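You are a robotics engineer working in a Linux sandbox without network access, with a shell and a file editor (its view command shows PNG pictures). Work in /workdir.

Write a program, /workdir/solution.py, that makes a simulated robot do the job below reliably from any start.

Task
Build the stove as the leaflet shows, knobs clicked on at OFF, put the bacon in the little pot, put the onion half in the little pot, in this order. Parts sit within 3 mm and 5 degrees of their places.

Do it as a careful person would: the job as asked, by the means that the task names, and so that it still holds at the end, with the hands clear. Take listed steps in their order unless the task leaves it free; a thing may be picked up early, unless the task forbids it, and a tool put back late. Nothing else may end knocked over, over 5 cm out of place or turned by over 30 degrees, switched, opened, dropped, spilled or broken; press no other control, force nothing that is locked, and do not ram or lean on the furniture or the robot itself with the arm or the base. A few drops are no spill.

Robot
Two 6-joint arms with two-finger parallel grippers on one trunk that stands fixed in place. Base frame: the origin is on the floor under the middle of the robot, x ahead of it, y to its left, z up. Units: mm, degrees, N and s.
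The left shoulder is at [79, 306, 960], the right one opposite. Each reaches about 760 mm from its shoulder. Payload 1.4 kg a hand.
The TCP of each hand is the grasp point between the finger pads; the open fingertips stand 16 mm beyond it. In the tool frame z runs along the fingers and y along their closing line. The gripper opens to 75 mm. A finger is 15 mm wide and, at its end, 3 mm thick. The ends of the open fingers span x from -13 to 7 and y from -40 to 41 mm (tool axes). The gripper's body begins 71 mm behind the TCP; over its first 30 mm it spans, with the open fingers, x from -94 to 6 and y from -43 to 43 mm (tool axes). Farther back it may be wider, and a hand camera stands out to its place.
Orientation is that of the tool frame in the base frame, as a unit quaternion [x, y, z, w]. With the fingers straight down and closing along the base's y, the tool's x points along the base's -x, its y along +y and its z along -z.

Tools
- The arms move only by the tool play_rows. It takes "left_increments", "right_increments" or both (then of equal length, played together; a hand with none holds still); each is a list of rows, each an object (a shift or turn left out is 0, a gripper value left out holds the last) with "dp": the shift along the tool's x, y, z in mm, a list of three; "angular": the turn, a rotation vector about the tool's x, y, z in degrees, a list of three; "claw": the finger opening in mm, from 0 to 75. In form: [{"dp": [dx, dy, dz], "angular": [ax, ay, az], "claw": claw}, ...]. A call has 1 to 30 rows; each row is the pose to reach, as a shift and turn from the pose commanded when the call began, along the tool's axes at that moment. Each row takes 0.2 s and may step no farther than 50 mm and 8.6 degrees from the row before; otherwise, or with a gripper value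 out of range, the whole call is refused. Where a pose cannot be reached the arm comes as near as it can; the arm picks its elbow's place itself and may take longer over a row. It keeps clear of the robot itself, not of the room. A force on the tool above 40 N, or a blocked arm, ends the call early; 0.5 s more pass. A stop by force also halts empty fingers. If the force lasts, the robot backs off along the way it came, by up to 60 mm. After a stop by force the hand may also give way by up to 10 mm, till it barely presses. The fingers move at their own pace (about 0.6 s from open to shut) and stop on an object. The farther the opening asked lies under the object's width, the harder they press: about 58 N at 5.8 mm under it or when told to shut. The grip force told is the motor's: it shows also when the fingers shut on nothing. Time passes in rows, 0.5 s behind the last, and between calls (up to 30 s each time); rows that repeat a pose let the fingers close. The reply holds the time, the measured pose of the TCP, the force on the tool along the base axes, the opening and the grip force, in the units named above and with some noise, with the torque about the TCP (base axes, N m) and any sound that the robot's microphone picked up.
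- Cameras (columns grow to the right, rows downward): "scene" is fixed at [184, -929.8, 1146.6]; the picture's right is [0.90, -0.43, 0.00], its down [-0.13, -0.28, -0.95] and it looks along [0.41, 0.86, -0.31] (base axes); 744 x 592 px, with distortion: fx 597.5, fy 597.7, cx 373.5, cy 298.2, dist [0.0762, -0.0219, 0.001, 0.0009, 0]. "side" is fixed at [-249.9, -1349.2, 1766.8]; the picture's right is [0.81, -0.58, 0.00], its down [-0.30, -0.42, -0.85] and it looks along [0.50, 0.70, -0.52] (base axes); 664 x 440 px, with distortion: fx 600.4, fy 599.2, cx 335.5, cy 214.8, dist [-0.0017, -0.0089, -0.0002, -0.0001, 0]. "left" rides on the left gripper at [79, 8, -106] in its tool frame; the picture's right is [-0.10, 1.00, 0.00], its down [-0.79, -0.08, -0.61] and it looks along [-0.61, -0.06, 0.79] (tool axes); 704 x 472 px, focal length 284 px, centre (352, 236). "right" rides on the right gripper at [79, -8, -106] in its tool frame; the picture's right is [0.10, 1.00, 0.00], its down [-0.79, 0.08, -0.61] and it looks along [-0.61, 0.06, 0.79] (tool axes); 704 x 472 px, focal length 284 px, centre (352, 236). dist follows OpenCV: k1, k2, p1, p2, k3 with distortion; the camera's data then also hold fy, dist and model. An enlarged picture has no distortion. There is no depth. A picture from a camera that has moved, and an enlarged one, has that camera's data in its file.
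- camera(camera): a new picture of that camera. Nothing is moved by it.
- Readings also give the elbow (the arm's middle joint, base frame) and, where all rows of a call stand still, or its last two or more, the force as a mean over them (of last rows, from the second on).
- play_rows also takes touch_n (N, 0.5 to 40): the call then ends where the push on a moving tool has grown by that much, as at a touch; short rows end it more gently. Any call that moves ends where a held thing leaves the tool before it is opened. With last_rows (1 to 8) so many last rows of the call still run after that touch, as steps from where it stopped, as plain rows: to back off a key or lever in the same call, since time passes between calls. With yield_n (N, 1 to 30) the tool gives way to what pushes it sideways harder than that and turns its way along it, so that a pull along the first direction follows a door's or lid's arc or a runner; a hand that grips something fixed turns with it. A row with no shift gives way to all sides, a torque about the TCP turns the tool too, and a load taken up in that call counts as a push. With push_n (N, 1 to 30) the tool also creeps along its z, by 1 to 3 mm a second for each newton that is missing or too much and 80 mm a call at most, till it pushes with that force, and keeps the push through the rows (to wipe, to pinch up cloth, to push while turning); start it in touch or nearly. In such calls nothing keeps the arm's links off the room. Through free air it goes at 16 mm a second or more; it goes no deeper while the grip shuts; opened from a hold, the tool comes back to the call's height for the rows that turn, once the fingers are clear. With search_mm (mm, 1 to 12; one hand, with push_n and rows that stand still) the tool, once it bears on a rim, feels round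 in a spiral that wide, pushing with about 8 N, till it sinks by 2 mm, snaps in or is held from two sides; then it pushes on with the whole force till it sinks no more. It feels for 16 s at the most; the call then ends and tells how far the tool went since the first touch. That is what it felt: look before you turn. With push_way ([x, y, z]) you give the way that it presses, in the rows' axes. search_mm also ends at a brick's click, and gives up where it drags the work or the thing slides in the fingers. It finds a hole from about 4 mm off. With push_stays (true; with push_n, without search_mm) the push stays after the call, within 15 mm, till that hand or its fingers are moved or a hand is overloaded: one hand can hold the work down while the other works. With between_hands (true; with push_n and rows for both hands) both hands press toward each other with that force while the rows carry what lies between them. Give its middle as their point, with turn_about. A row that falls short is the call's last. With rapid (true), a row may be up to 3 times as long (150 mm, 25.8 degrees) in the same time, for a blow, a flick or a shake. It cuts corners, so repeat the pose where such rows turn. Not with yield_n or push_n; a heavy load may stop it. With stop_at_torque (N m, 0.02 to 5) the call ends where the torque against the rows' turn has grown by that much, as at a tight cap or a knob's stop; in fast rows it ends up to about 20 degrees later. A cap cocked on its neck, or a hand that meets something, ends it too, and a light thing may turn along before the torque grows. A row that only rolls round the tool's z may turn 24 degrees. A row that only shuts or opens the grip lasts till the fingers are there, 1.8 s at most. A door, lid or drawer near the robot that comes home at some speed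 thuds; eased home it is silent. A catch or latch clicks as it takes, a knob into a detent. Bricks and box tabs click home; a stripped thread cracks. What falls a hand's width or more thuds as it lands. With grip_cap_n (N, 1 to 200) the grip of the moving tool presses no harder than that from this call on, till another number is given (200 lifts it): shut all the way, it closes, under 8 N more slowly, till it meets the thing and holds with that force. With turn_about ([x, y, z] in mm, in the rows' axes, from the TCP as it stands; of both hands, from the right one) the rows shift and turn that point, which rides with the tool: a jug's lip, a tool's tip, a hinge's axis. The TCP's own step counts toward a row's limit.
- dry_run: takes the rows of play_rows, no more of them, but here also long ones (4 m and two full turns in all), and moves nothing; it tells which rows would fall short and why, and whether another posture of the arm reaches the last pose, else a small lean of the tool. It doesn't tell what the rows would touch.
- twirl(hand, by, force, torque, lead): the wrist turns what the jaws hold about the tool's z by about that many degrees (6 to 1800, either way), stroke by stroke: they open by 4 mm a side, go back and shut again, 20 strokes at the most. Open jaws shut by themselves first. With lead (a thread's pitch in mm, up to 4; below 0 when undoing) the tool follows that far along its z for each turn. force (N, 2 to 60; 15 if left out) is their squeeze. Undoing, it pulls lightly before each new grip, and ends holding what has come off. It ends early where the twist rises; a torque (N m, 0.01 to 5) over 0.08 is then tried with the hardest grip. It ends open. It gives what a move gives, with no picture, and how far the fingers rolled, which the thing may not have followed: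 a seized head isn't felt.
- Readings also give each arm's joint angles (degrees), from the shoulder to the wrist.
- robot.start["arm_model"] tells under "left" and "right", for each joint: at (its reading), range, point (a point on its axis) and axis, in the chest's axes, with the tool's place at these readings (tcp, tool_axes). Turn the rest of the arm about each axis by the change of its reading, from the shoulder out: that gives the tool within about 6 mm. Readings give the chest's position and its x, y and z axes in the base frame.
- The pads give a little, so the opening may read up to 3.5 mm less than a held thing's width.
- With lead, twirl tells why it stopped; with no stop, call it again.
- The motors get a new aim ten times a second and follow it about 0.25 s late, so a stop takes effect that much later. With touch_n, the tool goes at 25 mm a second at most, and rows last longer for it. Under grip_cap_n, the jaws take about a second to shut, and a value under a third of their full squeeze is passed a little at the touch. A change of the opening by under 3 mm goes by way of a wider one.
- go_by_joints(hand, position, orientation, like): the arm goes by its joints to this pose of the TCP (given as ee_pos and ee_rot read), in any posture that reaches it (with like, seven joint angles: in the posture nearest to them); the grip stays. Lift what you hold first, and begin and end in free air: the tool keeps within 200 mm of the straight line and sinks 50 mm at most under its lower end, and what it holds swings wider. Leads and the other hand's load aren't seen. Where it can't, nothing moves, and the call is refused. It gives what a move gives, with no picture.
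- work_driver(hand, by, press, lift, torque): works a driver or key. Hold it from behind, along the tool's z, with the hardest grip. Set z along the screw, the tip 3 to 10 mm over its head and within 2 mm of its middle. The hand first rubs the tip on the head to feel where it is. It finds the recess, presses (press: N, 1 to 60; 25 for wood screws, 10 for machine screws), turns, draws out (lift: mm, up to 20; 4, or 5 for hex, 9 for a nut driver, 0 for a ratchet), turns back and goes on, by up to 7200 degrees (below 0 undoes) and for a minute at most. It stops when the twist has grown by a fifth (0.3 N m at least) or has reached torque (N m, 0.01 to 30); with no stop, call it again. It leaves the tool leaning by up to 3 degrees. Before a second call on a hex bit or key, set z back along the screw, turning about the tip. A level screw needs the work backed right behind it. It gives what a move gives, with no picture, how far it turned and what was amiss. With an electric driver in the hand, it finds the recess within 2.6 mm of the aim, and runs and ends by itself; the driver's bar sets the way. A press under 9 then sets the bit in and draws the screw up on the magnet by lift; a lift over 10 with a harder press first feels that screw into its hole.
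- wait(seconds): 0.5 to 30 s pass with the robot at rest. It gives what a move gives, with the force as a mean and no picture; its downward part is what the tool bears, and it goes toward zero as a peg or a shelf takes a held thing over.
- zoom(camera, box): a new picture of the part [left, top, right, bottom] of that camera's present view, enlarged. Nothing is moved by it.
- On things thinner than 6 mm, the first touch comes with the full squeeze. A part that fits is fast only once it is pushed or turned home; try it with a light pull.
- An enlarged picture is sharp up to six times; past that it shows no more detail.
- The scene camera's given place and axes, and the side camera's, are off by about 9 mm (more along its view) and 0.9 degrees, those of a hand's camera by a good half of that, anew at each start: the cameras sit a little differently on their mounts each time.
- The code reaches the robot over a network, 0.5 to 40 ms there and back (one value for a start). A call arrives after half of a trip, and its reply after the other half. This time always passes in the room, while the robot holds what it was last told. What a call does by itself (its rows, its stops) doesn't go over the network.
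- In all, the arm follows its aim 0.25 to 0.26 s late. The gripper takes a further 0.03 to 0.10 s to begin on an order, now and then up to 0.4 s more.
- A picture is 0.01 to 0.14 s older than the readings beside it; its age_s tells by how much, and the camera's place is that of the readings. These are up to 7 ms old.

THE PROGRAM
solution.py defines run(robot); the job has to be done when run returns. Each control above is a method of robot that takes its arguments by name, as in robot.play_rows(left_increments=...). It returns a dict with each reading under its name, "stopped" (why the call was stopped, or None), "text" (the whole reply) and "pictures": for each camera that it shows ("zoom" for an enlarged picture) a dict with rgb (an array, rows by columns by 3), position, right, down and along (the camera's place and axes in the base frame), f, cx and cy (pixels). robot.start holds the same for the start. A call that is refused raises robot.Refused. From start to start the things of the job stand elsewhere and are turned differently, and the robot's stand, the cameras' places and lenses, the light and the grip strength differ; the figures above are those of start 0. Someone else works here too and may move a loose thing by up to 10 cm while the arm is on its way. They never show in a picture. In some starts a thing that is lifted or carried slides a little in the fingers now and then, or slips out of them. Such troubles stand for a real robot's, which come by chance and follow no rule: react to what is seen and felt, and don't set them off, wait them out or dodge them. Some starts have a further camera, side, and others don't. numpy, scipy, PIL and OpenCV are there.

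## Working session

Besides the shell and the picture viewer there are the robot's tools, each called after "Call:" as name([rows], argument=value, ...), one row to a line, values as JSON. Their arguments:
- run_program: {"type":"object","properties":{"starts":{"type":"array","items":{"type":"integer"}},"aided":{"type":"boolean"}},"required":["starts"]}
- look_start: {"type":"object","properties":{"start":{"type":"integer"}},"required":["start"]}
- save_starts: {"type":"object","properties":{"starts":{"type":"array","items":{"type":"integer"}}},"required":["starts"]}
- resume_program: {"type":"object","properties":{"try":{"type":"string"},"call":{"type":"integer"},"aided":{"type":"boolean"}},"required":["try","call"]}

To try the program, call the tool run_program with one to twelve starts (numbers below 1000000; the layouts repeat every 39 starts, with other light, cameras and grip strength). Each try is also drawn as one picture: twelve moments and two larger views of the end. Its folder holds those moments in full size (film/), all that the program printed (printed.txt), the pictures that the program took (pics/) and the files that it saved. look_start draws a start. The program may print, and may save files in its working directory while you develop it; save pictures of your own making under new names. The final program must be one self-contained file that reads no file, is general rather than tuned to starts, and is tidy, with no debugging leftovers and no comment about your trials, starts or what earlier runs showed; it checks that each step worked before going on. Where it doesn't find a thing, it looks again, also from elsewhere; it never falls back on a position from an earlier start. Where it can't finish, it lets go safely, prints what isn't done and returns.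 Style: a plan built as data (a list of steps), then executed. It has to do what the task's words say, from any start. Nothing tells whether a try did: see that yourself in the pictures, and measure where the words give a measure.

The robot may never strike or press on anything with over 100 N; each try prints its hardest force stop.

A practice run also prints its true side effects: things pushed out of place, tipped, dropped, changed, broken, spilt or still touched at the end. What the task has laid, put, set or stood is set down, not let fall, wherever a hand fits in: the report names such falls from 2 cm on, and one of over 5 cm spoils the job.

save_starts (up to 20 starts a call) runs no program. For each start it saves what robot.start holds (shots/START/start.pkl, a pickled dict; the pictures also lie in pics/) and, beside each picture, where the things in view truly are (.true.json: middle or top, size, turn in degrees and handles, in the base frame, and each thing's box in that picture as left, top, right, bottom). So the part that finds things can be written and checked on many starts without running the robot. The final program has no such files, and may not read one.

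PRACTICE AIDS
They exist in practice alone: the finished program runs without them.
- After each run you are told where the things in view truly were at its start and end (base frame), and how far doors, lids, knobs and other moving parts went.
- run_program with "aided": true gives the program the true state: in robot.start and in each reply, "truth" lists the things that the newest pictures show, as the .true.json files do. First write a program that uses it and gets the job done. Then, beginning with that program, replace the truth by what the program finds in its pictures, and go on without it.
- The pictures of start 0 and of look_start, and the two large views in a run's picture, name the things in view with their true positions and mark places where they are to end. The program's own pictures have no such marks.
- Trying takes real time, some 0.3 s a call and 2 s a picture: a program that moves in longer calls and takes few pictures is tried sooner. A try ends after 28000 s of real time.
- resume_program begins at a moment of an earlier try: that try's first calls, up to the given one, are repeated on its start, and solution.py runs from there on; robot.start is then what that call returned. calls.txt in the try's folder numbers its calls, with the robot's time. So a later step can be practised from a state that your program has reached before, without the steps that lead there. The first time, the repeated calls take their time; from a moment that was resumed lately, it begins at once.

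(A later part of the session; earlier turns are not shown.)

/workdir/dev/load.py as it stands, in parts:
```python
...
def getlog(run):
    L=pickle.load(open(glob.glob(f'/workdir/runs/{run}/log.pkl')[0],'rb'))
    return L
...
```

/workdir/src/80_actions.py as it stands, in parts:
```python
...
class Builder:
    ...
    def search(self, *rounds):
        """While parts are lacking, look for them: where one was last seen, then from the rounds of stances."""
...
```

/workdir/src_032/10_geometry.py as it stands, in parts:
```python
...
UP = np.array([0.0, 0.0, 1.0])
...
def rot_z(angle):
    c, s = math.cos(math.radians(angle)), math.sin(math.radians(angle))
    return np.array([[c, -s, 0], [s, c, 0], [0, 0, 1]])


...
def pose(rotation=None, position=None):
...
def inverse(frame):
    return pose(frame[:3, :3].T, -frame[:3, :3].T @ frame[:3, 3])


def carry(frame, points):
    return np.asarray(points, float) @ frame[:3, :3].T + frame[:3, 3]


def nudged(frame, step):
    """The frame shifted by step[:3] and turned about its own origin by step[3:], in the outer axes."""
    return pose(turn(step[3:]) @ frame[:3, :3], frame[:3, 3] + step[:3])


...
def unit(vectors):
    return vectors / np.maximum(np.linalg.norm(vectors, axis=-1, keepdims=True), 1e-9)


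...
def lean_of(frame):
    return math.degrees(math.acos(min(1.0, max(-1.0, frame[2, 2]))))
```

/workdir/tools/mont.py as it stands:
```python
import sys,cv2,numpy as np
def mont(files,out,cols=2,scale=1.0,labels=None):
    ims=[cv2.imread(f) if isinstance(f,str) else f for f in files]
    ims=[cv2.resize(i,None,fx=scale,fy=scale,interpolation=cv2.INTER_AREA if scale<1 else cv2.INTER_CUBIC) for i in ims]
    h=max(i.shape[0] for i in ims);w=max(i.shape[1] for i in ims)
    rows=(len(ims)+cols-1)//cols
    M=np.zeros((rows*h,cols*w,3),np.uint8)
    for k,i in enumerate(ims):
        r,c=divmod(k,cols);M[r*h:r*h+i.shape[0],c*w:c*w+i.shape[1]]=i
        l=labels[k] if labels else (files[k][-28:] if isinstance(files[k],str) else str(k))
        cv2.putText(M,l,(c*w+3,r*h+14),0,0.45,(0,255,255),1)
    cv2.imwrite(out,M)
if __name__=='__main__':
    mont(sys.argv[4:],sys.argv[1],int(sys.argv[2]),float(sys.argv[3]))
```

Call:
run_program(starts=[59,41,46,48,51,56,62,63,65,67], aided=true)

```text
start 59: the program ran to its end; ended at 641 s after 314 calls; force stops 0; side effects: none; picture: runs/033_start59/film.png
truly, at the start (base frame, mm): table stove middle [443.0, 175.0, 775.0], turned 3.0 degrees; alloy ring base middle [314.0, 366.0, 749.0], turned 66.0 degrees; brass flame ring middle [514.0, 442.0, 755.0], turned 146.0 degrees; black flame cover middle [420.0, 2.0, 756.0], turned -90.0 degrees; pan support middle [327.0, 593.0, 774.0], turned -119.0 degrees; alloy ring base middle [427.0, 354.0, 749.0], turned 34.0 degrees; brass flame ring middle [362.0, -83.0, 755.0], turned 12.0 degrees; black flame cover middle [556.0, -59.0, 756.0], turned 5.0 degrees; pan support middle [520.0, 598.0, 774.0], turned -45.0 degrees; little pot middle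 [510.0, -247.0, 774.0], turned -50.0 degrees; stove knob middle [293.0, -58.0, 762.0], turned -153.0 degrees; stove knob middle [430.0, -74.0, 762.0], turned -130.0 degrees; bacon middle [258.0, -165.0, 755.0], turned 99.0 degrees; little pot top [510.0, -244.0, 750.0], turned 130.0 degrees; onion half middle [331.0, -279.0, 754.0], turned 173.0 degrees; little pot board middle [450.0, -90.0, 759.0], turned -90.0 degrees
truly, at the end (base frame, mm): table stove middle [443.0, 175.0, 775.0], turned 3.0 degrees; alloy ring base middle [524.0, 207.0, 806.0], turned 9.0 degrees; brass flame ring middle [359.0, 200.0, 815.0], turned 109.0 degrees; black flame cover middle [359.0, 200.0, 823.0], turned -57.0 degrees; pan support middle [359.0, 199.0, 817.0], turned -178.0 degrees; alloy ring base middle [359.0, 199.0, 806.0], turned 7.0 degrees; brass flame ring middle [523.0, 206.0, 815.0], turned 45.0 degrees; black flame cover middle [523.0, 207.0, 823.0], turned 28.0 degrees; pan support middle [524.0, 208.0, 817.0], turned -87.0 degrees; little pot middle [525.0, 205.0, 870.0], turned 3.0 degrees; stove knob middle [402.0, 97.0, 809.0], turned 3.0 degrees; stove knob middle [492.0, 102.0, 809.0], turned 5.0 degrees; bacon middle [541.0, 205.0, 861.0], turned 177.0 degrees; little pot top [525.0, 205.0, 846.0], turned -177.0 degrees; onion half middle [500.0, 213.0, 860.0], turned -67.0 degrees; stove grate board middle [450.0, 540.0, 759.0], turned -90.0 degrees

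start 41: the program ran to its end; ended at 734 s after 378 calls; force stops 0; side effects: none; picture: runs/033_start41/film.png
truly, at the start (base frame, mm): table stove middle [418.0, 173.0, 775.0], turned 93.0 degrees; alloy ring base middle [285.0, 405.0, 758.0], turned -90.0 degrees; brass flame ring middle [513.0, 398.0, 755.0], turned -46.0 degrees; black flame cover middle [235.0, -198.0, 755.0], turned -121.0 degrees; pan support middle [282.0, 549.0, 774.0], turned -175.0 degrees; alloy ring base middle [377.0, 405.0, 758.0], turned -90.0 degrees; brass flame ring middle [237.0, 158.0, 746.0], turned -59.0 degrees; black flame cover middle [462.0, -48.0, 756.0], turned -90.0 degrees; pan support middle [470.0, 548.0, 774.0], turned -45.0 degrees; little pot middle [468.0, -188.0, 777.0], turned -90.0 degrees; stove knob middle [232.0, -117.0, 760.0], turned 58.0 degrees; stove knob middle [343.0, -128.0, 762.0], turned -90.0 degrees; bacon middle [258.0, -317.0, 753.0], turned -105.0 degrees; little pot top [468.0, -188.0, 753.0], turned 90.0 degrees; onion half middle [350.0, -266.0, 763.0], turned -143.0 degrees; little pot board middle [400.0, -140.0, 759.0], turned -90.0 degrees
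truly, at the end (base frame, mm): table stove middle [418.0, 173.0, 775.0], turned 93.0 degrees; alloy ring base middle [385.0, 253.0, 806.0], turned -155.0 degrees; brass flame ring middle [384.0, 253.0, 815.0], turned -71.0 degrees; black flame cover middle [384.0, 253.0, 823.0], turned -116.0 degrees; pan support middle [394.0, 91.0, 817.0], turned 94.0 degrees; alloy ring base middle [394.0, 90.0, 806.0], turned -145.0 degrees; brass flame ring middle [393.0, 90.0, 815.0], turned -84.0 degrees; black flame cover middle [393.0, 90.0, 823.0], turned -74.0 degrees; pan support middle [386.0, 254.0, 817.0], turned -87.0 degrees; little pot middle [387.0, 252.0, 870.0], turned -87.0 degrees; stove knob middle [492.0, 222.0, 809.0], turned 92.0 degrees; stove knob middle [496.0, 132.0, 809.0], turned 93.0 degrees; bacon middle [414.0, 245.0, 859.0], turned -13.0 degrees; little pot top [387.0, 252.0, 846.0], turned 93.0 degrees; onion half middle [369.0, 258.0, 860.0], turned -103.0 degrees; stove grate board middle [400.0, 490.0, 759.0], turned -90.0 degrees
the black cover does not sit right
the little pot does not sit right
the little pot does not sit right

start 46: the program ran to its end; ended at 702 s after 351 calls; force stops 0; side effects: none; picture: runs/033_start46/film.png
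truly, at the start (base frame, mm): table stove middle [535.0, 125.0, 775.0], turned -90.0 degrees; alloy ring base middle [378.0, 336.0, 758.0], turned 6.0 degrees; brass flame ring middle [605.0, 336.0, 755.0], turned 158.0 degrees; black flame cover middle [375.0, 195.0, 747.0], turned -73.0 degrees; pan support middle [374.0, 492.0, 774.0], turned 64.0 degrees; alloy ring base middle [477.0, 355.0, 758.0], turned -90.0 degrees; brass flame ring middle [361.0, -139.0, 755.0], turned -2.0 degrees; black flame cover middle [514.0, -110.0, 756.0], turned 9.0 degrees; pan support middle [548.0, 491.0, 774.0], turned -78.0 degrees; little pot middle [588.0, -263.0, 777.0], turned -71.0 degrees; stove knob middle [326.0, -217.0, 758.0], turned 82.0 degrees; stove knob middle [443.0, -178.0, 762.0], turned -90.0 degrees; bacon middle [366.0, -354.0, 753.0], turned 29.0 degrees; little pot top [588.0, -263.0, 753.0], turned 109.0 degrees; onion half middle [403.0, -260.0, 763.0], turned -159.0 degrees; little pot board middle [500.0, -190.0, 759.0], turned -90.0 degrees
truly, at the end (base frame, mm): table stove middle [535.0, 125.0, 775.0], turned -90.0 degrees; alloy ring base middle [564.0, 43.0, 806.0], turned -34.0 degrees; brass flame ring middle [564.0, 43.0, 815.0], turned 147.0 degrees; black flame cover middle [563.0, 207.0, 823.0], turned -63.0 degrees; pan support middle [562.0, 208.0, 817.0], turned 0.0 degrees; alloy ring base middle [563.0, 207.0, 806.0], turned -110.0 degrees; brass flame ring middle [563.0, 207.0, 815.0], turned 38.0 degrees; black flame cover middle [563.0, 42.0, 823.0], turned 20.0 degrees; pan support middle [564.0, 42.0, 817.0], turned -180.0 degrees; little pot middle [565.0, 42.0, 870.0], turned -92.0 degrees; stove knob middle [459.0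, 80.0, 809.0], turned -92.0 degrees; stove knob middle [459.0, 170.0, 809.0], turned -90.0 degrees; bacon middle [585.0, 57.0, 859.0], turned 134.0 degrees; little pot top [565.0, 42.0, 846.0], turned 88.0 degrees; onion half middle [575.0, 14.0, 860.0], turned -169.0 degrees; stove grate board middle [500.0, 440.0, 759.0], turned -90.0 degrees
the little pot does not sit right
the little pot does not sit right
the little pot does not sit right
the little pot does not sit right

start 48: the program ran to its end; ended at 624 s after 286 calls; force stops 0; side effects: none; picture: runs/033_start48/film.png
truly, at the start (base frame, mm): table stove middle [485.0, 125.0, 775.0], turned -90.0 degrees; alloy ring base middle [335.0, 355.0, 758.0], turned -90.0 degrees; brass flame ring middle [512.0, 338.0, 755.0], turned -78.0 degrees; black flame cover middle [573.0, -109.0, 756.0], turned 26.0 degrees; pan support middle [326.0, 568.0, 771.0], turned 88.0 degrees; alloy ring base middle [289.0, 220.0, 749.0], turned 130.0 degrees; brass flame ring middle [271.0, -97.0, 746.0], turned -165.0 degrees; black flame cover middle [320.0, 56.0, 747.0], turned -156.0 degrees; pan support middle [520.0, 498.0, 774.0], turned -45.0 degrees; little pot middle [540.0, -246.0, 777.0], turned -89.0 degrees; stove knob middle [251.0, -255.0, 753.0], turned 69.0 degrees; stove knob middle [410.0, -100.0, 762.0], turned 64.0 degrees; bacon middle [342.0, -247.0, 762.0], turned -143.0 degrees; little pot top [540.0, -246.0, 753.0], turned 91.0 degrees; onion half middle [417.0, -249.0, 763.0], turned -3.0 degrees; stove grate board middle [450.0, 440.0, 759.0], turned -90.0 degrees
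truly, at the end (base frame, mm): table stove middle [485.0, 125.0, 775.0], turned -90.0 degrees; alloy ring base middle [512.0, 207.0, 806.0], turned -110.0 degrees; brass flame ring middle [513.0, 43.0, 815.0], turned -98.0 degrees; black flame cover middle [513.0, 42.0, 823.0], turned 36.0 degrees; pan support middle [513.0, 208.0, 817.0], turned 0.0 degrees; alloy ring base middle [513.0, 43.0, 806.0], turned 99.0 degrees; brass flame ring middle [513.0, 207.0, 815.0], turned -115.0 degrees; black flame cover middle [513.0, 207.0, 823.0], turned -116.0 degrees; pan support middle [513.0, 44.0, 817.0], turned -90.0 degrees; little pot middle [514.0, 45.0, 870.0], turned -89.0 degrees; stove knob middle [409.0, 80.0, 809.0], turned -90.0 degrees; stove knob middle [409.0, 170.0, 809.0], turned -89.0 degrees; bacon middle [541.0, 38.0, 859.0], turned -110.0 degrees; little pot top [514.0, 45.0, 846.0], turned 91.0 degrees; onion half middle [500.0, 59.0, 860.0], turned 63.0 degrees; stove grate board middle [450.0, 440.0, 759.0], turned -90.0 degrees
the brass ring is not where it was

start 51: the program ran to its end; ended at 579 s after 275 calls; force stops 0; side effects: none; picture: runs/033_start51/film.png
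truly, at the start (base frame, mm): table stove middle [435.0, 125.0, 775.0], turned -90.0 degrees; alloy ring base middle [305.0, 441.0, 758.0], turned 3.0 degrees; brass flame ring middle [514.0, 337.0, 755.0], turned -106.0 degrees; black flame cover middle [370.0, -98.0, 756.0], turned -90.0 degrees; pan support middle [277.0, 570.0, 771.0], turned -103.0 degrees; alloy ring base middle [266.0, 207.0, 749.0], turned -135.0 degrees; brass flame ring middle [273.0, 78.0, 746.0], turned -61.0 degrees; black flame cover middle [258.0, -65.0, 756.0], turned -15.0 degrees; pan support middle [441.0, 516.0, 774.0], turned 92.0 degrees; little pot middle [468.0, -238.0, 777.0], turned -90.0 degrees; stove knob middle [258.0, -147.0, 762.0], turned -82.0 degrees; stove knob middle [343.0, -178.0, 762.0], turned -90.0 degrees; bacon middle [222.0, -203.0, 753.0], turned 89.0 degrees; little pot top [468.0, -238.0, 753.0], turned 90.0 degrees; onion half middle [353.0, -318.0, 763.0], turned 160.0 degrees; little pot board middle [400.0, -190.0, 759.0], turned -90.0 degrees
truly, at the end (base frame, mm): table stove middle [435.0, 125.0, 775.0], turned -90.0 degrees; alloy ring base middle [463.0, 207.0, 806.0], turned -46.0 degrees; brass flame ring middle [463.0, 44.0, 815.0], turned -136.0 degrees; black flame cover middle [463.0, 206.0, 823.0], turned -50.0 degrees; pan support middle [463.0, 207.0, 817.0], turned -180.0 degrees; alloy ring base middle [463.0, 44.0, 806.0], turned -165.0 degrees; brass flame ring middle [463.0, 207.0, 815.0], turned 20.0 degrees; black flame cover middle [463.0, 44.0, 823.0], turned 25.0 degrees; pan support middle [463.0, 44.0, 817.0], turned 0.0 degrees; little pot middle [463.0, 44.0, 870.0], turned -90.0 degrees; stove knob middle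 [359.0, 170.0, 809.0], turned -90.0 degrees; stove knob middle [359.0, 80.0, 809.0], turned -90.0 degrees; bacon middle [488.0, 38.0, 859.0], turned 158.0 degrees; little pot top [463.0, 44.0, 846.0], turned 90.0 degrees; onion half middle [456.0, 73.0, 860.0], turned -159.0 degrees; stove grate board middle [400.0, 440.0, 759.0], turned -90.0 degrees

start 56: the program ran to its end; ended at 713 s after 348 calls; force stops 0; side effects: none; picture: runs/033_start56/film.png
truly, at the start (base frame, mm): table stove middle [443.0, 224.0, 775.0], turned -89.0 degrees; alloy ring base middle [320.0, 489.0, 758.0], turned 32.0 degrees; brass flame ring middle [418.0, 441.0, 755.0], turned 165.0 degrees; black flame cover middle [404.0, 9.0, 756.0], turned -81.0 degrees; pan support middle [285.0, 657.0, 772.0], turned -168.0 degrees; alloy ring base middle [240.0, 286.0, 749.0], turned 91.0 degrees; brass flame ring middle [241.0, -234.0, 751.0], turned -76.0 degrees; black flame cover middle [492.0, -4.0, 756.0], turned -77.0 degrees; pan support middle [470.0, 598.0, 774.0], turned -45.0 degrees; little pot middle [468.0, -138.0, 777.0], turned -90.0 degrees; stove knob middle [220.0, -99.0, 753.0], turned 27.0 degrees; stove knob middle [361.0, -110.0, 762.0], turned 143.0 degrees; bacon middle [278.0, -165.0, 762.0], turned -78.0 degrees; little pot top [468.0, -138.0, 753.0], turned 90.0 degrees; onion half middle [343.0, -197.0, 763.0], turned -169.0 degrees; stove grate board middle [400.0, 540.0, 759.0], turned -90.0 degrees
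truly, at the end (base frame, mm): table stove middle [443.0, 224.0, 775.0], turned -89.0 degrees; alloy ring base middle [469.0, 307.0, 806.0], turned 2.0 degrees; brass flame ring middle [469.0, 307.0, 815.0], turned 126.0 degrees; black flame cover middle [472.0, 143.0, 823.0], turned -30.0 degrees; pan support middle [470.0, 307.0, 817.0], turned 91.0 degrees; alloy ring base middle [473.0, 143.0, 806.0], turned 142.0 degrees; brass flame ring middle [472.0, 143.0, 815.0], turned -82.0 degrees; black flame cover middle [469.0, 307.0, 823.0], turned -46.0 degrees; pan support middle [472.0, 144.0, 817.0], turned -89.0 degrees; little pot middle [473.0, 144.0, 870.0], turned -89.0 degrees; stove knob middle [368.0, 178.0, 809.0], turned -89.0 degrees; stove knob middle [366.0, 268.0, 809.0], turned -88.0 degrees; bacon middle [500.0, 136.0, 859.0], turned -22.0 degrees; little pot top [473.0, 144.0, 846.0], turned 91.0 degrees; onion half middle [457.0, 148.0, 860.0], turned -130.0 degrees; stove grate board middle [400.0, 540.0, 759.0], turned -90.0 degrees
the left arm did not get there: out of reach
the left arm did not get there: out of reach
the little pot does not sit right
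the little pot does not sit right

start 62: the program ran to its end; ended at 569 s after 270 calls; force stops 0; side effects: none; picture: runs/033_start62/film.png
truly, at the start (base frame, mm): table stove middle [435.0, 125.0, 775.0], turned -90.0 degrees; alloy ring base middle [282.0, 56.0, 749.0], turned -8.0 degrees; brass flame ring middle [395.0, 342.0, 755.0], turned -13.0 degrees; black flame cover middle [265.0, 187.0, 747.0], turned 134.0 degrees; pan support middle [292.0, 555.0, 773.0], turned 105.0 degrees; alloy ring base middle [233.0, 316.0, 756.0], turned 30.0 degrees; brass flame ring middle [350.0, -122.0, 755.0], turned 87.0 degrees; black flame cover middle [513.0, -106.0, 756.0], turned 147.0 degrees; pan support middle [471.0, 499.0, 774.0], turned -45.0 degrees; little pot middle [475.0, -290.0, 777.0], turned -70.0 degrees; stove knob middle [275.0, -178.0, 762.0], turned -90.0 degrees; stove knob middle [343.0, -178.0, 762.0], turned -90.0 degrees; bacon middle [225.0, -240.0, 759.0], turned 34.0 degrees; little pot top [475.0, -290.0, 753.0], turned 110.0 degrees; onion half middle [326.0, -311.0, 763.0], turned 95.0 degrees; stove grate board middle [402.0, 441.0, 759.0], turned -90.0 degrees
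truly, at the end (base frame, mm): table stove middle [435.0, 125.0, 775.0], turned -90.0 degrees; alloy ring base middle [463.0, 207.0, 806.0], turned 102.0 degrees; brass flame ring middle [464.0, 43.0, 815.0], turned -53.0 degrees; black flame cover middle [463.0, 207.0, 823.0], turned -156.0 degrees; pan support middle [463.0, 207.0, 817.0], turned 0.0 degrees; alloy ring base middle [464.0, 43.0, 806.0], turned 60.0 degrees; brass flame ring middle [463.0, 207.0, 815.0], turned 127.0 degrees; black flame cover middle [464.0, 43.0, 823.0], turned 176.0 degrees; pan support middle [463.0, 44.0, 817.0], turned -90.0 degrees; little pot middle [464.0, 44.0, 870.0], turned -90.0 degrees; stove knob middle [359.0, 170.0, 809.0], turned -87.0 degrees; stove knob middle [359.0, 80.0, 809.0], turned -91.0 degrees; bacon middle [489.0, 38.0, 859.0], turned 69.0 degrees; little pot top [464.0, 44.0, 846.0], turned 90.0 degrees; onion half middle [458.0, 74.0, 860.0], turned 125.0 degrees; stove grate board middle [402.0, 441.0, 759.0], turned -90.0 degrees

start 63: the program ran to its end; ended at 546 s after 271 calls; force stops 0; side effects: none; picture: runs/033_start63/film.png
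truly, at the start (base frame, mm): table stove middle [485.0, 125.0, 775.0], turned -90.0 degrees; alloy ring base middle [304.0, 325.0, 758.0], turned -104.0 degrees; brass flame ring middle [530.0, 355.0, 755.0], turned -90.0 degrees; black flame cover middle [299.0, 33.0, 747.0], turned -40.0 degrees; pan support middle [324.0, 575.0, 771.0], turned -152.0 degrees; alloy ring base middle [294.0, 206.0, 749.0], turned -42.0 degrees; brass flame ring middle [311.0, -95.0, 755.0], turned 132.0 degrees; black flame cover middle [316.0, -278.0, 756.0], turned -157.0 degrees; pan support middle [520.0, 498.0, 774.0], turned -45.0 degrees; little pot middle [551.0, -267.0, 777.0], turned 72.0 degrees; stove knob middle [339.0, -177.0, 762.0], turned -19.0 degrees; stove knob middle [413.0, -206.0, 762.0], turned 46.0 degrees; bacon middle [387.0, -357.0, 758.0], turned 26.0 degrees; little pot top [551.0, -267.0, 753.0], turned -108.0 degrees; onion half middle [411.0, -281.0, 763.0], turned -90.0 degrees; little pot board middle [463.0, -206.0, 759.0], turned -90.0 degrees
truly, at the end (base frame, mm): table stove middle [485.0, 125.0, 775.0], turned -90.0 degrees; alloy ring base middle [513.0, 44.0, 806.0], turned 175.0 degrees; brass flame ring middle [513.0, 44.0, 815.0], turned -120.0 degrees; black flame cover middle [513.0, 206.0, 823.0], turned 0.0 degrees; pan support middle [512.0, 207.0, 817.0], turned 90.0 degrees; alloy ring base middle [512.0, 207.0, 806.0], turned -12.0 degrees; brass flame ring middle [513.0, 206.0, 815.0], turned 171.0 degrees; black flame cover middle [513.0, 43.0, 823.0], turned -117.0 degrees; pan support middle [513.0, 43.0, 817.0], turned -90.0 degrees; little pot middle [513.0, 43.0, 870.0], turned 91.0 degrees; stove knob middle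 [409.0, 170.0, 809.0], turned -92.0 degrees; stove knob middle [409.0, 80.0, 809.0], turned -93.0 degrees; bacon middle [530.0, 61.0, 859.0], turned 131.0 degrees; little pot top [513.0, 43.0, 846.0], turned -89.0 degrees; onion half middle [504.0, 29.0, 860.0], turned -71.0 degrees; stove grate board middle [450.0, 440.0, 759.0], turned -90.0 degrees
the little pot does not sit right

start 65: the program ran to its end; ended at 623 s after 313 calls; force stops 0; side effects: none; picture: runs/033_start65/film.png
truly, at the start (base frame, mm): table stove middle [535.0, 225.0, 775.0], turned -90.0 degrees; alloy ring base middle [357.0, 207.0, 749.0], turned -156.0 degrees; brass flame ring middle [417.0, 466.0, 755.0], turned -100.0 degrees; black flame cover middle [423.0, 14.0, 756.0], turned 166.0 degrees; pan support middle [404.0, 611.0, 774.0], turned -48.0 degrees; alloy ring base middle [354.0, 336.0, 749.0], turned -22.0 degrees; brass flame ring middle [327.0, -267.0, 746.0], turned 170.0 degrees; black flame cover middle [562.0, 2.0, 756.0], turned -90.0 degrees; pan support middle [562.0, 602.0, 774.0], turned -48.0 degrees; little pot middle [568.0, -138.0, 777.0], turned -90.0 degrees; stove knob middle [406.0, -68.0, 762.0], turned -75.0 degrees; stove knob middle [470.0, -64.0, 762.0], turned -137.0 degrees; bacon middle [391.0, -262.0, 753.0], turned -81.0 degrees; little pot top [568.0, -138.0, 753.0], turned 90.0 degrees; onion half middle [440.0, -155.0, 763.0], turned -63.0 degrees; little pot board middle [500.0, -90.0, 759.0], turned -90.0 degrees
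truly, at the end (base frame, mm): table stove middle [535.0, 225.0, 775.0], turned -90.0 degrees; alloy ring base middle [562.0, 307.0, 806.0], turned -127.0 degrees; brass flame ring middle [562.0, 308.0, 815.0], turned -130.0 degrees; black flame cover middle [562.0, 308.0, 823.0], turned -144.0 degrees; pan support middle [563.0, 308.0, 817.0], turned -90.0 degrees; alloy ring base middle [563.0, 143.0, 806.0], turned -50.0 degrees; brass flame ring middle [563.0, 142.0, 815.0], turned -139.0 degrees; black flame cover middle [563.0, 142.0, 823.0], turned -70.0 degrees; pan support middle [562.0, 144.0, 817.0], turned -90.0 degrees; little pot middle [563.0, 142.0, 870.0], turned -89.0 degrees; stove knob middle [459.0, 180.0, 809.0], turned -90.0 degrees; stove knob middle [459.0, 270.0, 809.0], turned -92.0 degrees; bacon middle [590.0, 135.0, 859.0], turned -20.0 degrees; little pot top [563.0, 142.0, 846.0], turned 91.0 degrees; onion half middle [545.0, 145.0, 860.0], turned -35.0 degrees; stove grate board middle [489.0, 548.0, 759.0], turned -93.0 degrees
the alloy base is not where it was
the little pot does not sit right

start 67: the program ran to its end; ended at 600 s after 299 calls; force stops 0; side effects: none; picture: runs/033_start67/film.png
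truly, at the start (base frame, mm): table stove middle [485.0, 125.0, 775.0], turned -90.0 degrees; alloy ring base middle [319.0, 315.0, 758.0], turned 9.0 degrees; brass flame ring middle [509.0, 341.0, 755.0], turned -177.0 degrees; black flame cover middle [426.0, -106.0, 756.0], turned -90.0 degrees; pan support middle [323.0, 552.0, 772.0], turned -166.0 degrees; alloy ring base middle [358.0, 399.0, 758.0], turned -164.0 degrees; brass flame ring middle [312.0, -105.0, 755.0], turned -1.0 degrees; black flame cover middle [303.0, 160.0, 747.0], turned 108.0 degrees; pan support middle [520.0, 498.0, 774.0], turned -45.0 degrees; little pot middle [524.0, -245.0, 777.0], turned -90.0 degrees; stove knob middle [279.0, -208.0, 753.0], turned 32.0 degrees; stove knob middle [375.0, -168.0, 762.0], turned 8.0 degrees; bacon middle [306.0, -296.0, 762.0], turned -157.0 degrees; little pot top [524.0, -245.0, 753.0], turned 90.0 degrees; onion half middle [408.0, -249.0, 763.0], turned -39.0 degrees; stove grate board middle [450.0, 440.0, 759.0], turned -90.0 degrees
truly, at the end (base frame, mm): table stove middle [485.0, 125.0, 775.0], turned -90.0 degrees; alloy ring base middle [513.0, 207.0, 806.0], turned -11.0 degrees; brass flame ring middle [514.0, 42.0, 815.0], turned 163.0 degrees; black flame cover middle [514.0, 42.0, 823.0], turned -70.0 degrees; pan support middle [513.0, 208.0, 817.0], turned 90.0 degrees; alloy ring base middle [514.0, 43.0, 806.0], turned 155.0 degrees; brass flame ring middle [512.0, 206.0, 815.0], turned 40.0 degrees; black flame cover middle [512.0, 207.0, 823.0], turned 138.0 degrees; pan support middle [513.0, 44.0, 817.0], turned -90.0 degrees; little pot middle [514.0, 43.0, 870.0], turned -89.0 degrees; stove knob middle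 [409.0, 80.0, 809.0], turned -91.0 degrees; stove knob middle [409.0, 170.0, 809.0], turned -90.0 degrees; bacon middle [540.0, 36.0, 859.0], turned -110.0 degrees; little pot top [514.0, 43.0, 846.0], turned 91.0 degrees; onion half middle [496.0, 48.0, 860.0], turned -9.0 degrees; stove grate board middle [450.0, 440.0, 759.0], turned -90.0 degrees
the black cover is not where it was
```

```bash
cd /workdir; export OMP_NUM_THREADS=1 OPENBLAS_NUM_THREADS=1; cat > dev/t_potbias.py <<'E'
exec(open('/workdir/dev/load.py').read())
rows=[]
for d in sorted(sum((glob.glob(f'/workdir/runs/{p}') for p in sys.argv[1:]),[])):
    run=d.split('/')[-1]
    try: L=getlog(run)
    except Exception as e: continue
    notes=L['notes']; fits={(f['what'],f['i']):f for f in L['fits']}; hand=None; low=None; meas=[]
    for i,l in enumerate(notes):
        if l.startswith(' leg little pot'): leg=l
        m=re.search(r'in hand #(\d+) little pot',l)
        if m: hand=int(m.group(1)); hl=l; stl=notes[i+1]
        if 'lowered' in l: low=np.array(re.search(r'\[(.*?)\]',l).group(1).split(),float)
        m=re.search(r'check #(\d+) little pot',l)
        if m and hand is not None:
            k=int(m.group(1)); T=L['looks'][k]['truth']; lk=L['looks'][hand]; f=fits['in hand',hand]; c=fits['check',k]
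            if not T: continue
            def rel(T):
                st=[t for t in T if t['name']=='table stove'][0]; p=[t for t in T if t['name']=='little pot'][0]
                S=pose(rot_z(st['yaw']),(*st['centre'][:2],792)); return np.array(p['centre'])-carry(S,[82,28,49.9+28]),p['tilt']
            fin,_=rel(T); mid,tilt=rel(lk['truth'])
            tool=lk['tool']; b=unit((f['frame'][:3,3]-tool[:3,3])*[1,1,0]); b=unit(tool[:3,1]*[1,1,0])*np.sign(tool[:3,1]@b); a=unit(np.cross(tool[:3,1],UP)); a*=np.sign(a@(tool[:3,2]-tool[:3,0]))
            A=np.array([a,b,UP]); ms=(c['frame']-c['expected'])[:3,3]
            tl=np.degrees(np.arcsin(tool[:3,2]@a))
            print(run,lk['h'][0],'side %+d tilt %3.0f'%(np.sign(np.cross(a,b)[2]),tl),'final',(A@fin)[:2].round(1),'low',(A@low[:3]).round(1),'lowrot',(A@low[3:]).round(1) if len(low)>3 else '','err',(A@(fin-low[:3]))[:2].round(1),'lean %.1f true %s'%(lean_of(f['frame']),tilt),(A@f['frame'][:3,2]*57.3)[:2].round(1),'sc %.2f'%f['score'],stl.split()[1:3])
            rows.append([*(A@fin)[:2],*(A@(fin-low[:3]))[:2]]); hand=None
rows=np.array(rows); print(len(rows),rows.mean(0),rows.std(0))
E
python dev/t_potbias.py '030_*' '032_*' '033_*'
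```

```text
030_start18 r side -1 tilt  46 final [-2.1 -0.9] low [-0.9 -0.2 -1.3] lowrot [0.6 0.1 0.2] err [-1.2 -0.7] lean 4.2 true 5 [-0.   4.2] sc 0.68 ['0.54', '798.31']
030_start18 l side +1 tilt   8 final [-1.4 -0.2] low [-0.4 -0.1 -0.2] lowrot [-0.2  0.   0.2] err [-1. -0.] lean 3.0 true 3 [0.7 2.9] sc 0.62 ['0.54', '268.09']
030_start19 l side +1 tilt  32 final [ 4.3 -1.1] low [ 1.2 -0.4  0.2] lowrot [ 0.1 -0.2  0.1] err [ 3.2 -0.7] lean 3.6 true 3 [0.6 3.5] sc 0.61 ['0.56', '323.94']
030_start19 l side +1 tilt  -0 final [0. 0.] low [-0.2 -0.8 -0.1] lowrot [-0.1 -0.3  0.1] err [0.2 0.8] lean 3.3 true 3 [1.3 3. ] sc 0.67 ['0.61', '470.76']
030_start41 l side -1 tilt  36 final [0.4 0.2] low [-0.5 -0.4  0.8] lowrot [ 0.2 -0.1  0.1] err [1.  0.6] lean 2.7 true 3 [1.1 2.5] sc 0.58 ['0.45', '420.82']
030_start42 l side +1 tilt  43 final [1.5 0.6] low [-0.  -0.5  0.2] lowrot [-0.1 -0.5  0. ] err [1.6 1.1] lean 3.5 true 3 [1.  3.3] sc 0.60 ['0.54', '241.11']
030_start44 l side -1 tilt  46 final [0.1 1.4] low [ 0.5  0.5 -0.7] lowrot [0.4 0.6 0.1] err [-0.4  0.9] lean 3.5 true 3 [-0.1  3.5] sc 0.58 ['0.59', '856.14']
030_start44 l side +1 tilt  15 final [-0.1 -1.4] low [-0.8 -0.9 -0.8] lowrot [-0.1  0.1  0.1] err [ 0.7 -0.5] lean 3.0 true 3 [0.6 2.9] sc 0.67 ['0.61', '150.86']
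030_start46 r side -1 tilt  40 final [0. 0.] low [-0.8  0.1 -0.2] lowrot [ 0.1 -0.3  0.1] err [ 0.8 -0.1] lean 1.3 true 1 [1.1 0.7] sc 0.58 ['0.61', '1028.26']
030_start48 r side -1 tilt  31 final [2.2 0.5] low [-0.2 -0.3 -0.7] lowrot [ 0.6 -0.1  0.5] err [2.4 0.8] lean 3.4 true 3 [1.5 3.1] sc 0.66 ['0.59', '1067.13']
030_start48 l side +1 tilt  21 final [0.8 0.6] low [-1.3 -0.1 -0.1] lowrot [-0.4  0.2  0.3] err [2.1 0.7] lean 2.7 true 3 [1.4 2.3] sc 0.64 ['0.55', '217.23']
030_start51 r side -1 tilt  27 final [ 1.3 -1.5] low [ 0.1 -1.3  0.2] lowrot [0.3 0.2 0.2] err [ 1.3 -0.2] lean 3.1 true 3 [0.7 3.1] sc 0.65 ['0.56', '1102.76']
030_start51 l side +1 tilt  15 final [0.8 0.6] low [-0.6  0.3  0. ] lowrot [0.2 0.3 0.1] err [1.3 0.4] lean 3.0 true 3 [1.6 2.5] sc 0.63 ['0.57', '231.81']
030_start55 r side -1 tilt  28 final [1.4 0.2] low [ 0.5 -0.3 -0.3] lowrot [ 0.7  0.3 -0. ] err [0.9 0.4] lean 5.2 true 5 [0.4 5.1] sc 0.70 ['0.54', '1064.00']
032_start40 r side -1 tilt  43 final [-1.9 -1.1] low [-0.8 -0.6 -1.6] lowrot [ 1.3 -0.2  0.2] err [-1.1 -0.5] lean 6.0 true 5 [0.6 6. ] sc 0.64 ['0.59', '908.96']
032_start40 l side +1 tilt  33 final [ 1.3 -1.5] low [ 0.2 -0.2 -0.4] lowrot [-0.3  0.1  0.3] err [ 1.1 -1.3] lean 3.8 true 4 [0.7 3.8] sc 0.65 ['0.58', '241.54']
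032_start43 l side +1 tilt  32 final [2.2 0.5] low [ 0.   0.1 -0.4] lowrot [ 0.4 -0.1  0. ] err [2.2 0.5] lean 4.3 true 4 [0.9 4.2] sc 0.64 ['0.62', '182.89']
032_start43 l side +1 tilt  32 final [ 1.4 -0.1] low [-0.5  0.2 -0.9] lowrot [-0.2  0.3  0.2] err [ 1.9 -0.3] lean 3.2 true 3 [1.4 2.9] sc 0.61 ['0.63', '192.60']
032_start45 r side +1 tilt  52 final [-1.3 -1.5] low [ 0.7 -0.7  1.7] lowrot [-0.4 -0.4 -0.2] err [-1.9 -0.9] lean 2.5 true 3 [-1.   2.3] sc 0.45 ['0.41', '415.41']
032_start45 l side +1 tilt  41 final [ 1.4 -0.1] low [-0.7  0.4 -0.2] lowrot [ 0.7 -0.1  0. ] err [ 2.2 -0.5] lean 2.8 true 3 [0.3 2.8] sc 0.58 ['0.52', '290.89']
032_start53 r side -1 tilt  39 final [ 2.  -0.9] low [-0.1  0.  -1.4] lowrot [-0.  -0.1  0.3] err [ 2.1 -1. ] lean 3.7 true 4 [1.9 3.2] sc 0.65 ['0.56', '950.19']
032_start60 r side -1 tilt  43 final [0. 0.] low [-0.9 -0.6 -1.8] lowrot [ 0.5 -0.1  0.3] err [0.9 0.6] lean 3.5 true 3 [1.2 3.3] sc 0.67 ['0.50', '835.66']
032_start61 l side -1 tilt  40 final [0.7 0.8] low [-0.5 -0.1  0.4] lowrot [ 0.1 -0.1  0. ] err [1.2 0.9] lean 4.5 true 4 [0.5 4.4] sc 0.65 ['0.58', '1052.56']
032_start64 l side -1 tilt  27 final [0.7 1.2] low [ 0.6 -0.7 -0. ] lowrot [ 0.3 -0.4 -0.3] err [0.1 1.9] lean 2.9 true 3 [-0.4  2.9] sc 0.63 ['0.52', '640.71']
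032_start66 r side -1 tilt  36 final [ 2.8 -1. ] low [ 0.5  0.2 -1. ] lowrot [ 0.5  0.1 -0. ] err [ 2.3 -1.2] lean 4.0 true 4 [1.7 3.6] sc 0.68 ['0.54', '1088.87']
032_start66 r side -1 tilt  36 final [ 2.2 -1.4] low [ 0.2  0.3 -0.8] lowrot [ 0.   0.4 -0. ] err [ 2.  -1.7] lean 4.4 true 4 [1.  4.3] sc 0.67 ['0.55', '1119.39']
032_start78 r side -1 tilt  52 final [-1.4 -1.2] low [ 0.1 -0.2 -0.3] lowrot [0.4 0.1 0.1] err [-1.5 -1. ] lean 5.0 true 3 [1.8 4.7] sc 0.57 ['0.56', '963.52']
032_start78 r side -1 tilt  53 final [-4.1 -1.4] low [-1.  -0.2 -1.4] lowrot [ 0.9 -0.1  0. ] err [-3.1 -1.2] lean 3.6 true 3 [0.4 3.6] sc 0.55 ['0.56', '973.97']
032_start78 r side -1 tilt  52 final [-2.  -2.1] low [-1.3 -0.1 -0.4] lowrot [ 0.4 -0.2 -0.1] err [-0.7 -2. ] lean 3.9 true 3 [2.3 3.1] sc 0.56 ['0.57', '958.70']
033_start41 l side -1 tilt  37 final [-0.1 -0.6] low [-0.1 -0.3  1.1] lowrot [ 0.3 -0.3  0.1] err [-0.  -0.3] lean 2.2 true 3 [1.2 1.9] sc 0.53 ['0.45', '422.45']
033_start41 l side -1 tilt   0 final [1.8 0.5] low [1.1 0.2 0.9] lowrot [ 0.2  0.1 -0. ] err [0.7 0.3] lean 2.9 true 3 [0.9 2.7] sc 0.59 ['0.55', '343.69']
033_start41 l side -1 tilt   0 final [1.8 0.5] low [0.6 0.  1. ] lowrot [ 0.1 -0.1  0. ] err [1.2 0.5] lean 2.9 true 2 [0.8 2.8] sc 0.58 ['0.57', '360.40']
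033_start46 r side -1 tilt  40 final [0.1 1.4] low [-0.  -0.1 -0.9] lowrot [0.4 0.3 0.2] err [0.1 1.5] lean 3.1 true 3 [1. 3.] sc 0.61 ['0.56', '935.53']
033_start46 l side +1 tilt  32 final [ 3.4 -1.1] low [ 0.5 -0.6 -0.5] lowrot [-0.1 -0.3 -0.1] err [ 3.  -0.4] lean 2.7 true 2 [1.4 2.3] sc 0.65 ['0.59', '195.68']
033_start46 l side +1 tilt  33 final [ 4.2 -0.4] low [ 1.1 -0.5 -0.6] lowrot [-0.6 -0.1  0.1] err [3.1 0.1] lean 3.6 true 3 [1.2 3.3] sc 0.67 ['0.59', '196.11']
033_start46 l side +1 tilt  32 final [ 2.8 -0.3] low [ 0.1 -0.  -0.6] lowrot [-0.1 -0.1 -0.1] err [ 2.7 -0.3] lean 3.0 true 3 [1.3 2.7] sc 0.65 ['0.62', '190.98']
033_start46 l side +1 tilt  33 final [ 1.4 -0.1] low [-1.2  0.1 -1.1] lowrot [-0.4  0.  -0.2] err [ 2.6 -0.2] lean 3.3 true 3 [1.3 3. ] sc 0.63 ['0.62', '186.87']
033_start48 r side -1 tilt  32 final [ 2.  -0.9] low [-1.   0.2 -0.2] lowrot [0.2 0.  0.3] err [ 3.  -1.1] lean 3.1 true 3 [1.  2.9] sc 0.66 ['0.59', '1044.58']
033_start51 r side -1 tilt  27 final [ 0.6 -0.8] low [-0.  -1.   0.4] lowrot [0.2 0.2 0.2] err [0.7 0.3] lean 3.0 true 3 [1.4 2.7] sc 0.62 ['0.57', '1110.19']
033_start56 l side +1 tilt  32 final [1.4 0.9] low [-0.4 -0.3  0.3] lowrot [-0.4 -0.2  0.2] err [1.8 1.1] lean 3.9 true 4 [0.2 3.9] sc 0.63 ['0.62', '162.27']
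033_start56 l side -1 tilt   8 final [-0.4 -2.9] low [-0.3 -0.4  0.1] lowrot [ 0.6 -0.1 -0. ] err [-0.  -2.6] lean 1.5 true 2 [0.7 1.3] sc 0.60 ['0.54', '376.96']
033_start56 l side -1 tilt   8 final [-0.5 -1.5] low [-0.8  0.4 -0.2] lowrot [ 0.  -0.1 -0.3] err [ 0.3 -1.9] lean 2.2 true 3 [0.6 2.2] sc 0.61 ['0.54', '360.72']
033_start59 l side +1 tilt  16 final [ 2.5 -1.1] low [ 1.1 -0.6  0.4] lowrot [-0.  -0.4 -0. ] err [ 1.5 -0.5] lean 3.3 true 3 [-0.6  3.2] sc 0.58 ['0.59', '657.16']
033_start62 r side -1 tilt  27 final [ 1.4 -0.1] low [-1.1  0.2 -0.3] lowrot [ 0.5 -0.2  0.1] err [ 2.5 -0.3] lean 3.2 true 3 [1.2 3. ] sc 0.62 ['0.55', '1177.88']
033_start63 r side -1 tilt  32 final [2.1 0.7] low [ 1.  -0.4  0.5] lowrot [0.7 0.4 0.3] err [1.1 1.1] lean 4.2 true 4 [1.2 4. ] sc 0.66 ['0.51', '1018.25']
033_start63 l side +1 tilt  21 final [0. 0.] low [-1.1 -0.5 -1. ] lowrot [-0.5 -0.   0.1] err [1.1 0.5] lean 3.5 true 3 [1.4 3.2] sc 0.67 ['0.58', '197.29']
033_start65 l side +1 tilt  51 final [-0.2 -2.8] low [-0.6  0.  -0.6] lowrot [-0.1  0.1  0.2] err [ 0.4 -2.8] lean 4.0 true 4 [1.7 3.6] sc 0.49 ['0.63', '103.43']
033_start65 l side +1 tilt  16 final [ 0.8 -0.6] low [ 0.2 -0.5 -0.2] lowrot [-0.1 -0.2  0.1] err [ 0.7 -0.1] lean 0.5 true 1 [0.3 0.4] sc 0.70 ['0.58', '233.07']
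033_start67 r side -1 tilt  33 final [0.7 0.7] low [ 0.3  0.2 -0.6] lowrot [0.3 0.1 0.2] err [0.4 0.5] lean 0.6 true 1 [-0.1  0.6] sc 0.65 ['0.58', '1024.78']
49 [ 0.8  -0.39  0.96 -0.18] [1.62 1.   1.37 1.  ]
```

```bash
cd /workdir; export OMP_NUM_THREADS=1 OPENBLAS_NUM_THREADS=1; cat > dev/t_potbias2.py <<'E'
exec(open('/workdir/dev/load.py').read())
rows=[]; keep=[]
for d in sorted(sum((glob.glob(f'/workdir/runs/{p}') for p in sys.argv[1:]),[])):
    run=d.split('/')[-1]
    try: L=getlog(run)
    except Exception as e: continue
    notes=L['notes']; fits={(f['what'],f['i']):f for f in L['fits']}; hand=None; low=None; meas=[]
    for i,l in enumerate(notes):
        m=re.search(r'in hand #(\d+) little pot',l)
        if m: hand=int(m.group(1)); hl=l; stl=notes[i+1]
        if 'lowered' in l: low=np.array(re.search(r'\[(.*?)\]',l).group(1).split(),float)
        m=re.search(r'check #(\d+) little pot',l)
        if m and hand is not None:
            k=int(m.group(1)); T=L['looks'][k]['truth']; lk=L['looks'][hand]; f=fits['in hand',hand]; c=fits['check',k]
            if not T: continue
            def rel(T):
                st=[t for t in T if t['name']=='table stove'][0]; p=[t for t in T if t['name']=='little pot'][0]; top=[t for t in T if t['name']=='little pot'][-1]
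                S=pose(rot_z(st['yaw']),(*st['centre'][:2],792)); return np.array(p['centre'])-carry(S,[82,28,49.9+28]),p['tilt']
            fin,_=rel(T); mid,tilt=rel(lk['truth'])
            stove=c['others'][0][1]; sf=nudged(stove,np.array(re.search(r'\[(.*?)\]',stl).group(1).split(),float))
            est=stove[:3,:3]@(carry(inverse(sf)@f['frame'],28*UP)-[82,28,77.9])
            tool=lk['tool']; b=unit((f['frame'][:3,3]-tool[:3,3])*[1,1,0]); b=unit(tool[:3,1]*[1,1,0])*np.sign(tool[:3,1]@b); a=unit(np.cross(tool[:3,1],UP)); a*=np.sign(a@(tool[:3,2]-tool[:3,0]))
            A=np.array([a,b,UP]); tl=np.degrees(np.arcsin(tool[:3,2]@a)); ln=(A@f['frame'][:3,2]*57.3)[:2]
            rows.append([tl,*(A@(fin-low[:3]))[:2],*(A@(mid-est)),*ln,float(stl.split()[2])]); keep.append((run,hand,k)); hand=None
rows=np.array(rows); o=np.argsort(rows[:,0])
print('tilt err_a err_b | vis a b z | lean a b | count')
for i in o: print(keep[i][0],keep[i][1],rows[i].round(1))
pickle.dump((rows,keep),open('/tmp/potbias.pkl','wb'))
X=np.c_[np.ones(len(rows)),rows[:,3],rows[:,6]]; w=np.linalg.lstsq(X,rows[:,1],rcond=None)[0]; print(w,(rows[:,1]-X@w).std())
E
python dev/t_potbias2.py '030_*' '032_*' '033_*'
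```

```text
tilt err_a err_b | vis a b z | lean a b | count
030_start19 53 [ -0.5   0.2   0.8  -0.3   0.7   1.    1.3   3.  470.8]
033_start41 69 [  0.2   1.2   0.5   1.8  -0.1  -1.2   0.8   2.8 360.4]
033_start41 64 [  0.5   0.7   0.3   1.6  -0.1  -0.4   0.9   2.7 343.7]
033_start56 64 [  7.7   0.3  -1.9   1.6  -1.8  -1.    0.6   2.2 360.7]
033_start56 59 [  7.7  -0.   -2.6   1.9  -2.4   0.6   0.7   1.3 377. ]
030_start18 51 [  7.7  -1.   -0.   -0.9  -1.5   3.    0.7   2.9 268.1]
030_start44 56 [ 15.3   0.7  -0.5   0.    0.3  -0.5   0.6   2.9 150.9]
030_start51 52 [ 15.5   1.3   0.4   0.5   0.4  -1.    1.6   2.5 231.8]
033_start59 49 [ 16.    1.5  -0.5   1.8  -0.3   1.   -0.6   3.2 657.2]
033_start65 58 [ 16.    0.7  -0.1   1.7  -0.3   0.2   0.3   0.4 233.1]
030_start48 59 [ 21.3   2.1   0.7   2.1   0.6  -1.3   1.4   2.3 217.2]
033_start63 50 [ 21.5   1.1   0.5   0.5  -0.1  -0.5   1.4   3.2 197.3]
033_start51 48 [  27.     0.7    0.3    0.1    0.7   -0.1    1.4    2.7 1110.2]
033_start62 48 [  27.2    2.5   -0.3    0.6   -0.9    1.     1.2    3.  1177.9]
032_start64 58 [ 27.4   0.1   1.9   0.4   0.9  -0.6  -0.4   2.9 640.7]
030_start51 47 [  27.5    1.3   -0.2   -0.2    0.5    0.4    0.7    3.1 1102.8]
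030_start55 48 [  28.     0.9    0.4    1.1   -0.1    0.2    0.4    5.1 1064. ]
030_start48 54 [  31.4    2.4    0.8    0.5   -0.2    2.3    1.5    3.1 1067.1]
033_start63 46 [  31.7    1.1    1.1   -0.7    0.5    0.4    1.2    4.  1018.2]
033_start48 50 [  31.7    3.    -1.1    0.5   -0.3    0.7    1.     2.9 1044.6]
033_start56 54 [ 32.1   1.8   1.1   2.9  -0.1  -3.1   0.2   3.9 162.3]
032_start43 52 [ 32.1   2.2   0.5   1.9  -1.   -1.1   0.9   4.2 182.9]
032_start43 57 [ 32.2   1.9  -0.3   1.2   0.1  -0.7   1.4   2.9 192.6]
033_start46 59 [ 32.3   2.7  -0.3   0.6  -0.    0.1   1.3   2.7 191. ]
030_start19 49 [ 32.4   3.2  -0.7   1.6   0.4  -0.2   0.6   3.5 323.9]
033_start46 51 [ 32.5   3.   -0.4   0.1   0.4   0.5   1.4   2.3 195.7]
033_start46 55 [ 32.6   3.1   0.1   1.2  -0.3   0.6   1.2   3.3 196.1]
033_start67 53 [  32.9    0.4    0.5    0.1    0.2    0.9   -0.1    0.6 1024.8]
032_start40 54 [ 33.1   1.1  -1.3   0.3  -0.1  -1.    0.7   3.8 241.5]
033_start46 64 [ 33.2   2.6  -0.2   0.7  -0.4   0.1   1.3   3.  186.9]
032_start66 52 [  35.6    2.    -1.7   -1.    -1.2    1.1    1.     4.3 1119.4]
032_start66 47 [  35.6    2.3   -1.2   -1.1   -0.5    0.7    1.7    3.6 1088.9]
030_start41 51 [ 36.3   1.    0.6   0.4  -0.4   0.5   1.1   2.5 420.8]
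033_start41 59 [ 37.1  -0.   -0.3   0.5  -0.4   0.3   1.2   1.9 422.4]
032_start53 48 [ 39.4   2.1  -1.   -3.7  -0.3   3.8   1.9   3.2 950.2]
033_start46 46 [ 39.6   0.1   1.5  -2.1   0.9   3.3   1.    3.  935.5]
030_start46 53 [  40.     0.8   -0.1   -1.4   -0.9    0.6    1.1    0.7 1028.3]
032_start61 48 [  40.1    1.2    0.9    0.     0.9   -0.1    0.5    4.4 1052.6]
032_start45 59 [ 40.8   2.2  -0.5   1.4  -0.7  -1.4   0.3   2.8 290.9]
032_start40 49 [ 42.9  -1.1  -0.5  -1.1   0.1  -0.9   0.6   6.  909. ]
030_start42 54 [ 42.9   1.6   1.1   0.6   1.   -0.9   1.    3.3 241.1]
032_start60 51 [ 43.2   0.9   0.6  -0.8   1.5   1.2   1.2   3.3 835.7]
030_start18 47 [ 45.7  -1.2  -0.7  -5.2  -1.6   4.4  -0.    4.2 798.3]
030_start44 51 [ 46.1  -0.4   0.9  -1.3  -0.5  -0.4  -0.1   3.5 856.1]
033_start65 52 [ 51.2   0.4  -2.8  -2.7  -0.5   1.7   1.7   3.6 103.4]
032_start45 54 [ 51.6  -1.9  -0.9  -2.2  -0.1  -2.8  -1.    2.3 415.4]
032_start78 80 [ 52.4  -0.7  -2.   -2.1  -0.7   0.9   2.3   3.1 958.7]
032_start78 70 [ 52.5  -1.5  -1.   -2.2   0.1  -0.2   1.8   4.7 963.5]
032_start78 75 [ 52.7  -3.1  -1.2  -4.   -0.1   1.    0.4   3.6 974. ]
[0.31 0.49 0.78] 1.0148443757002268
```

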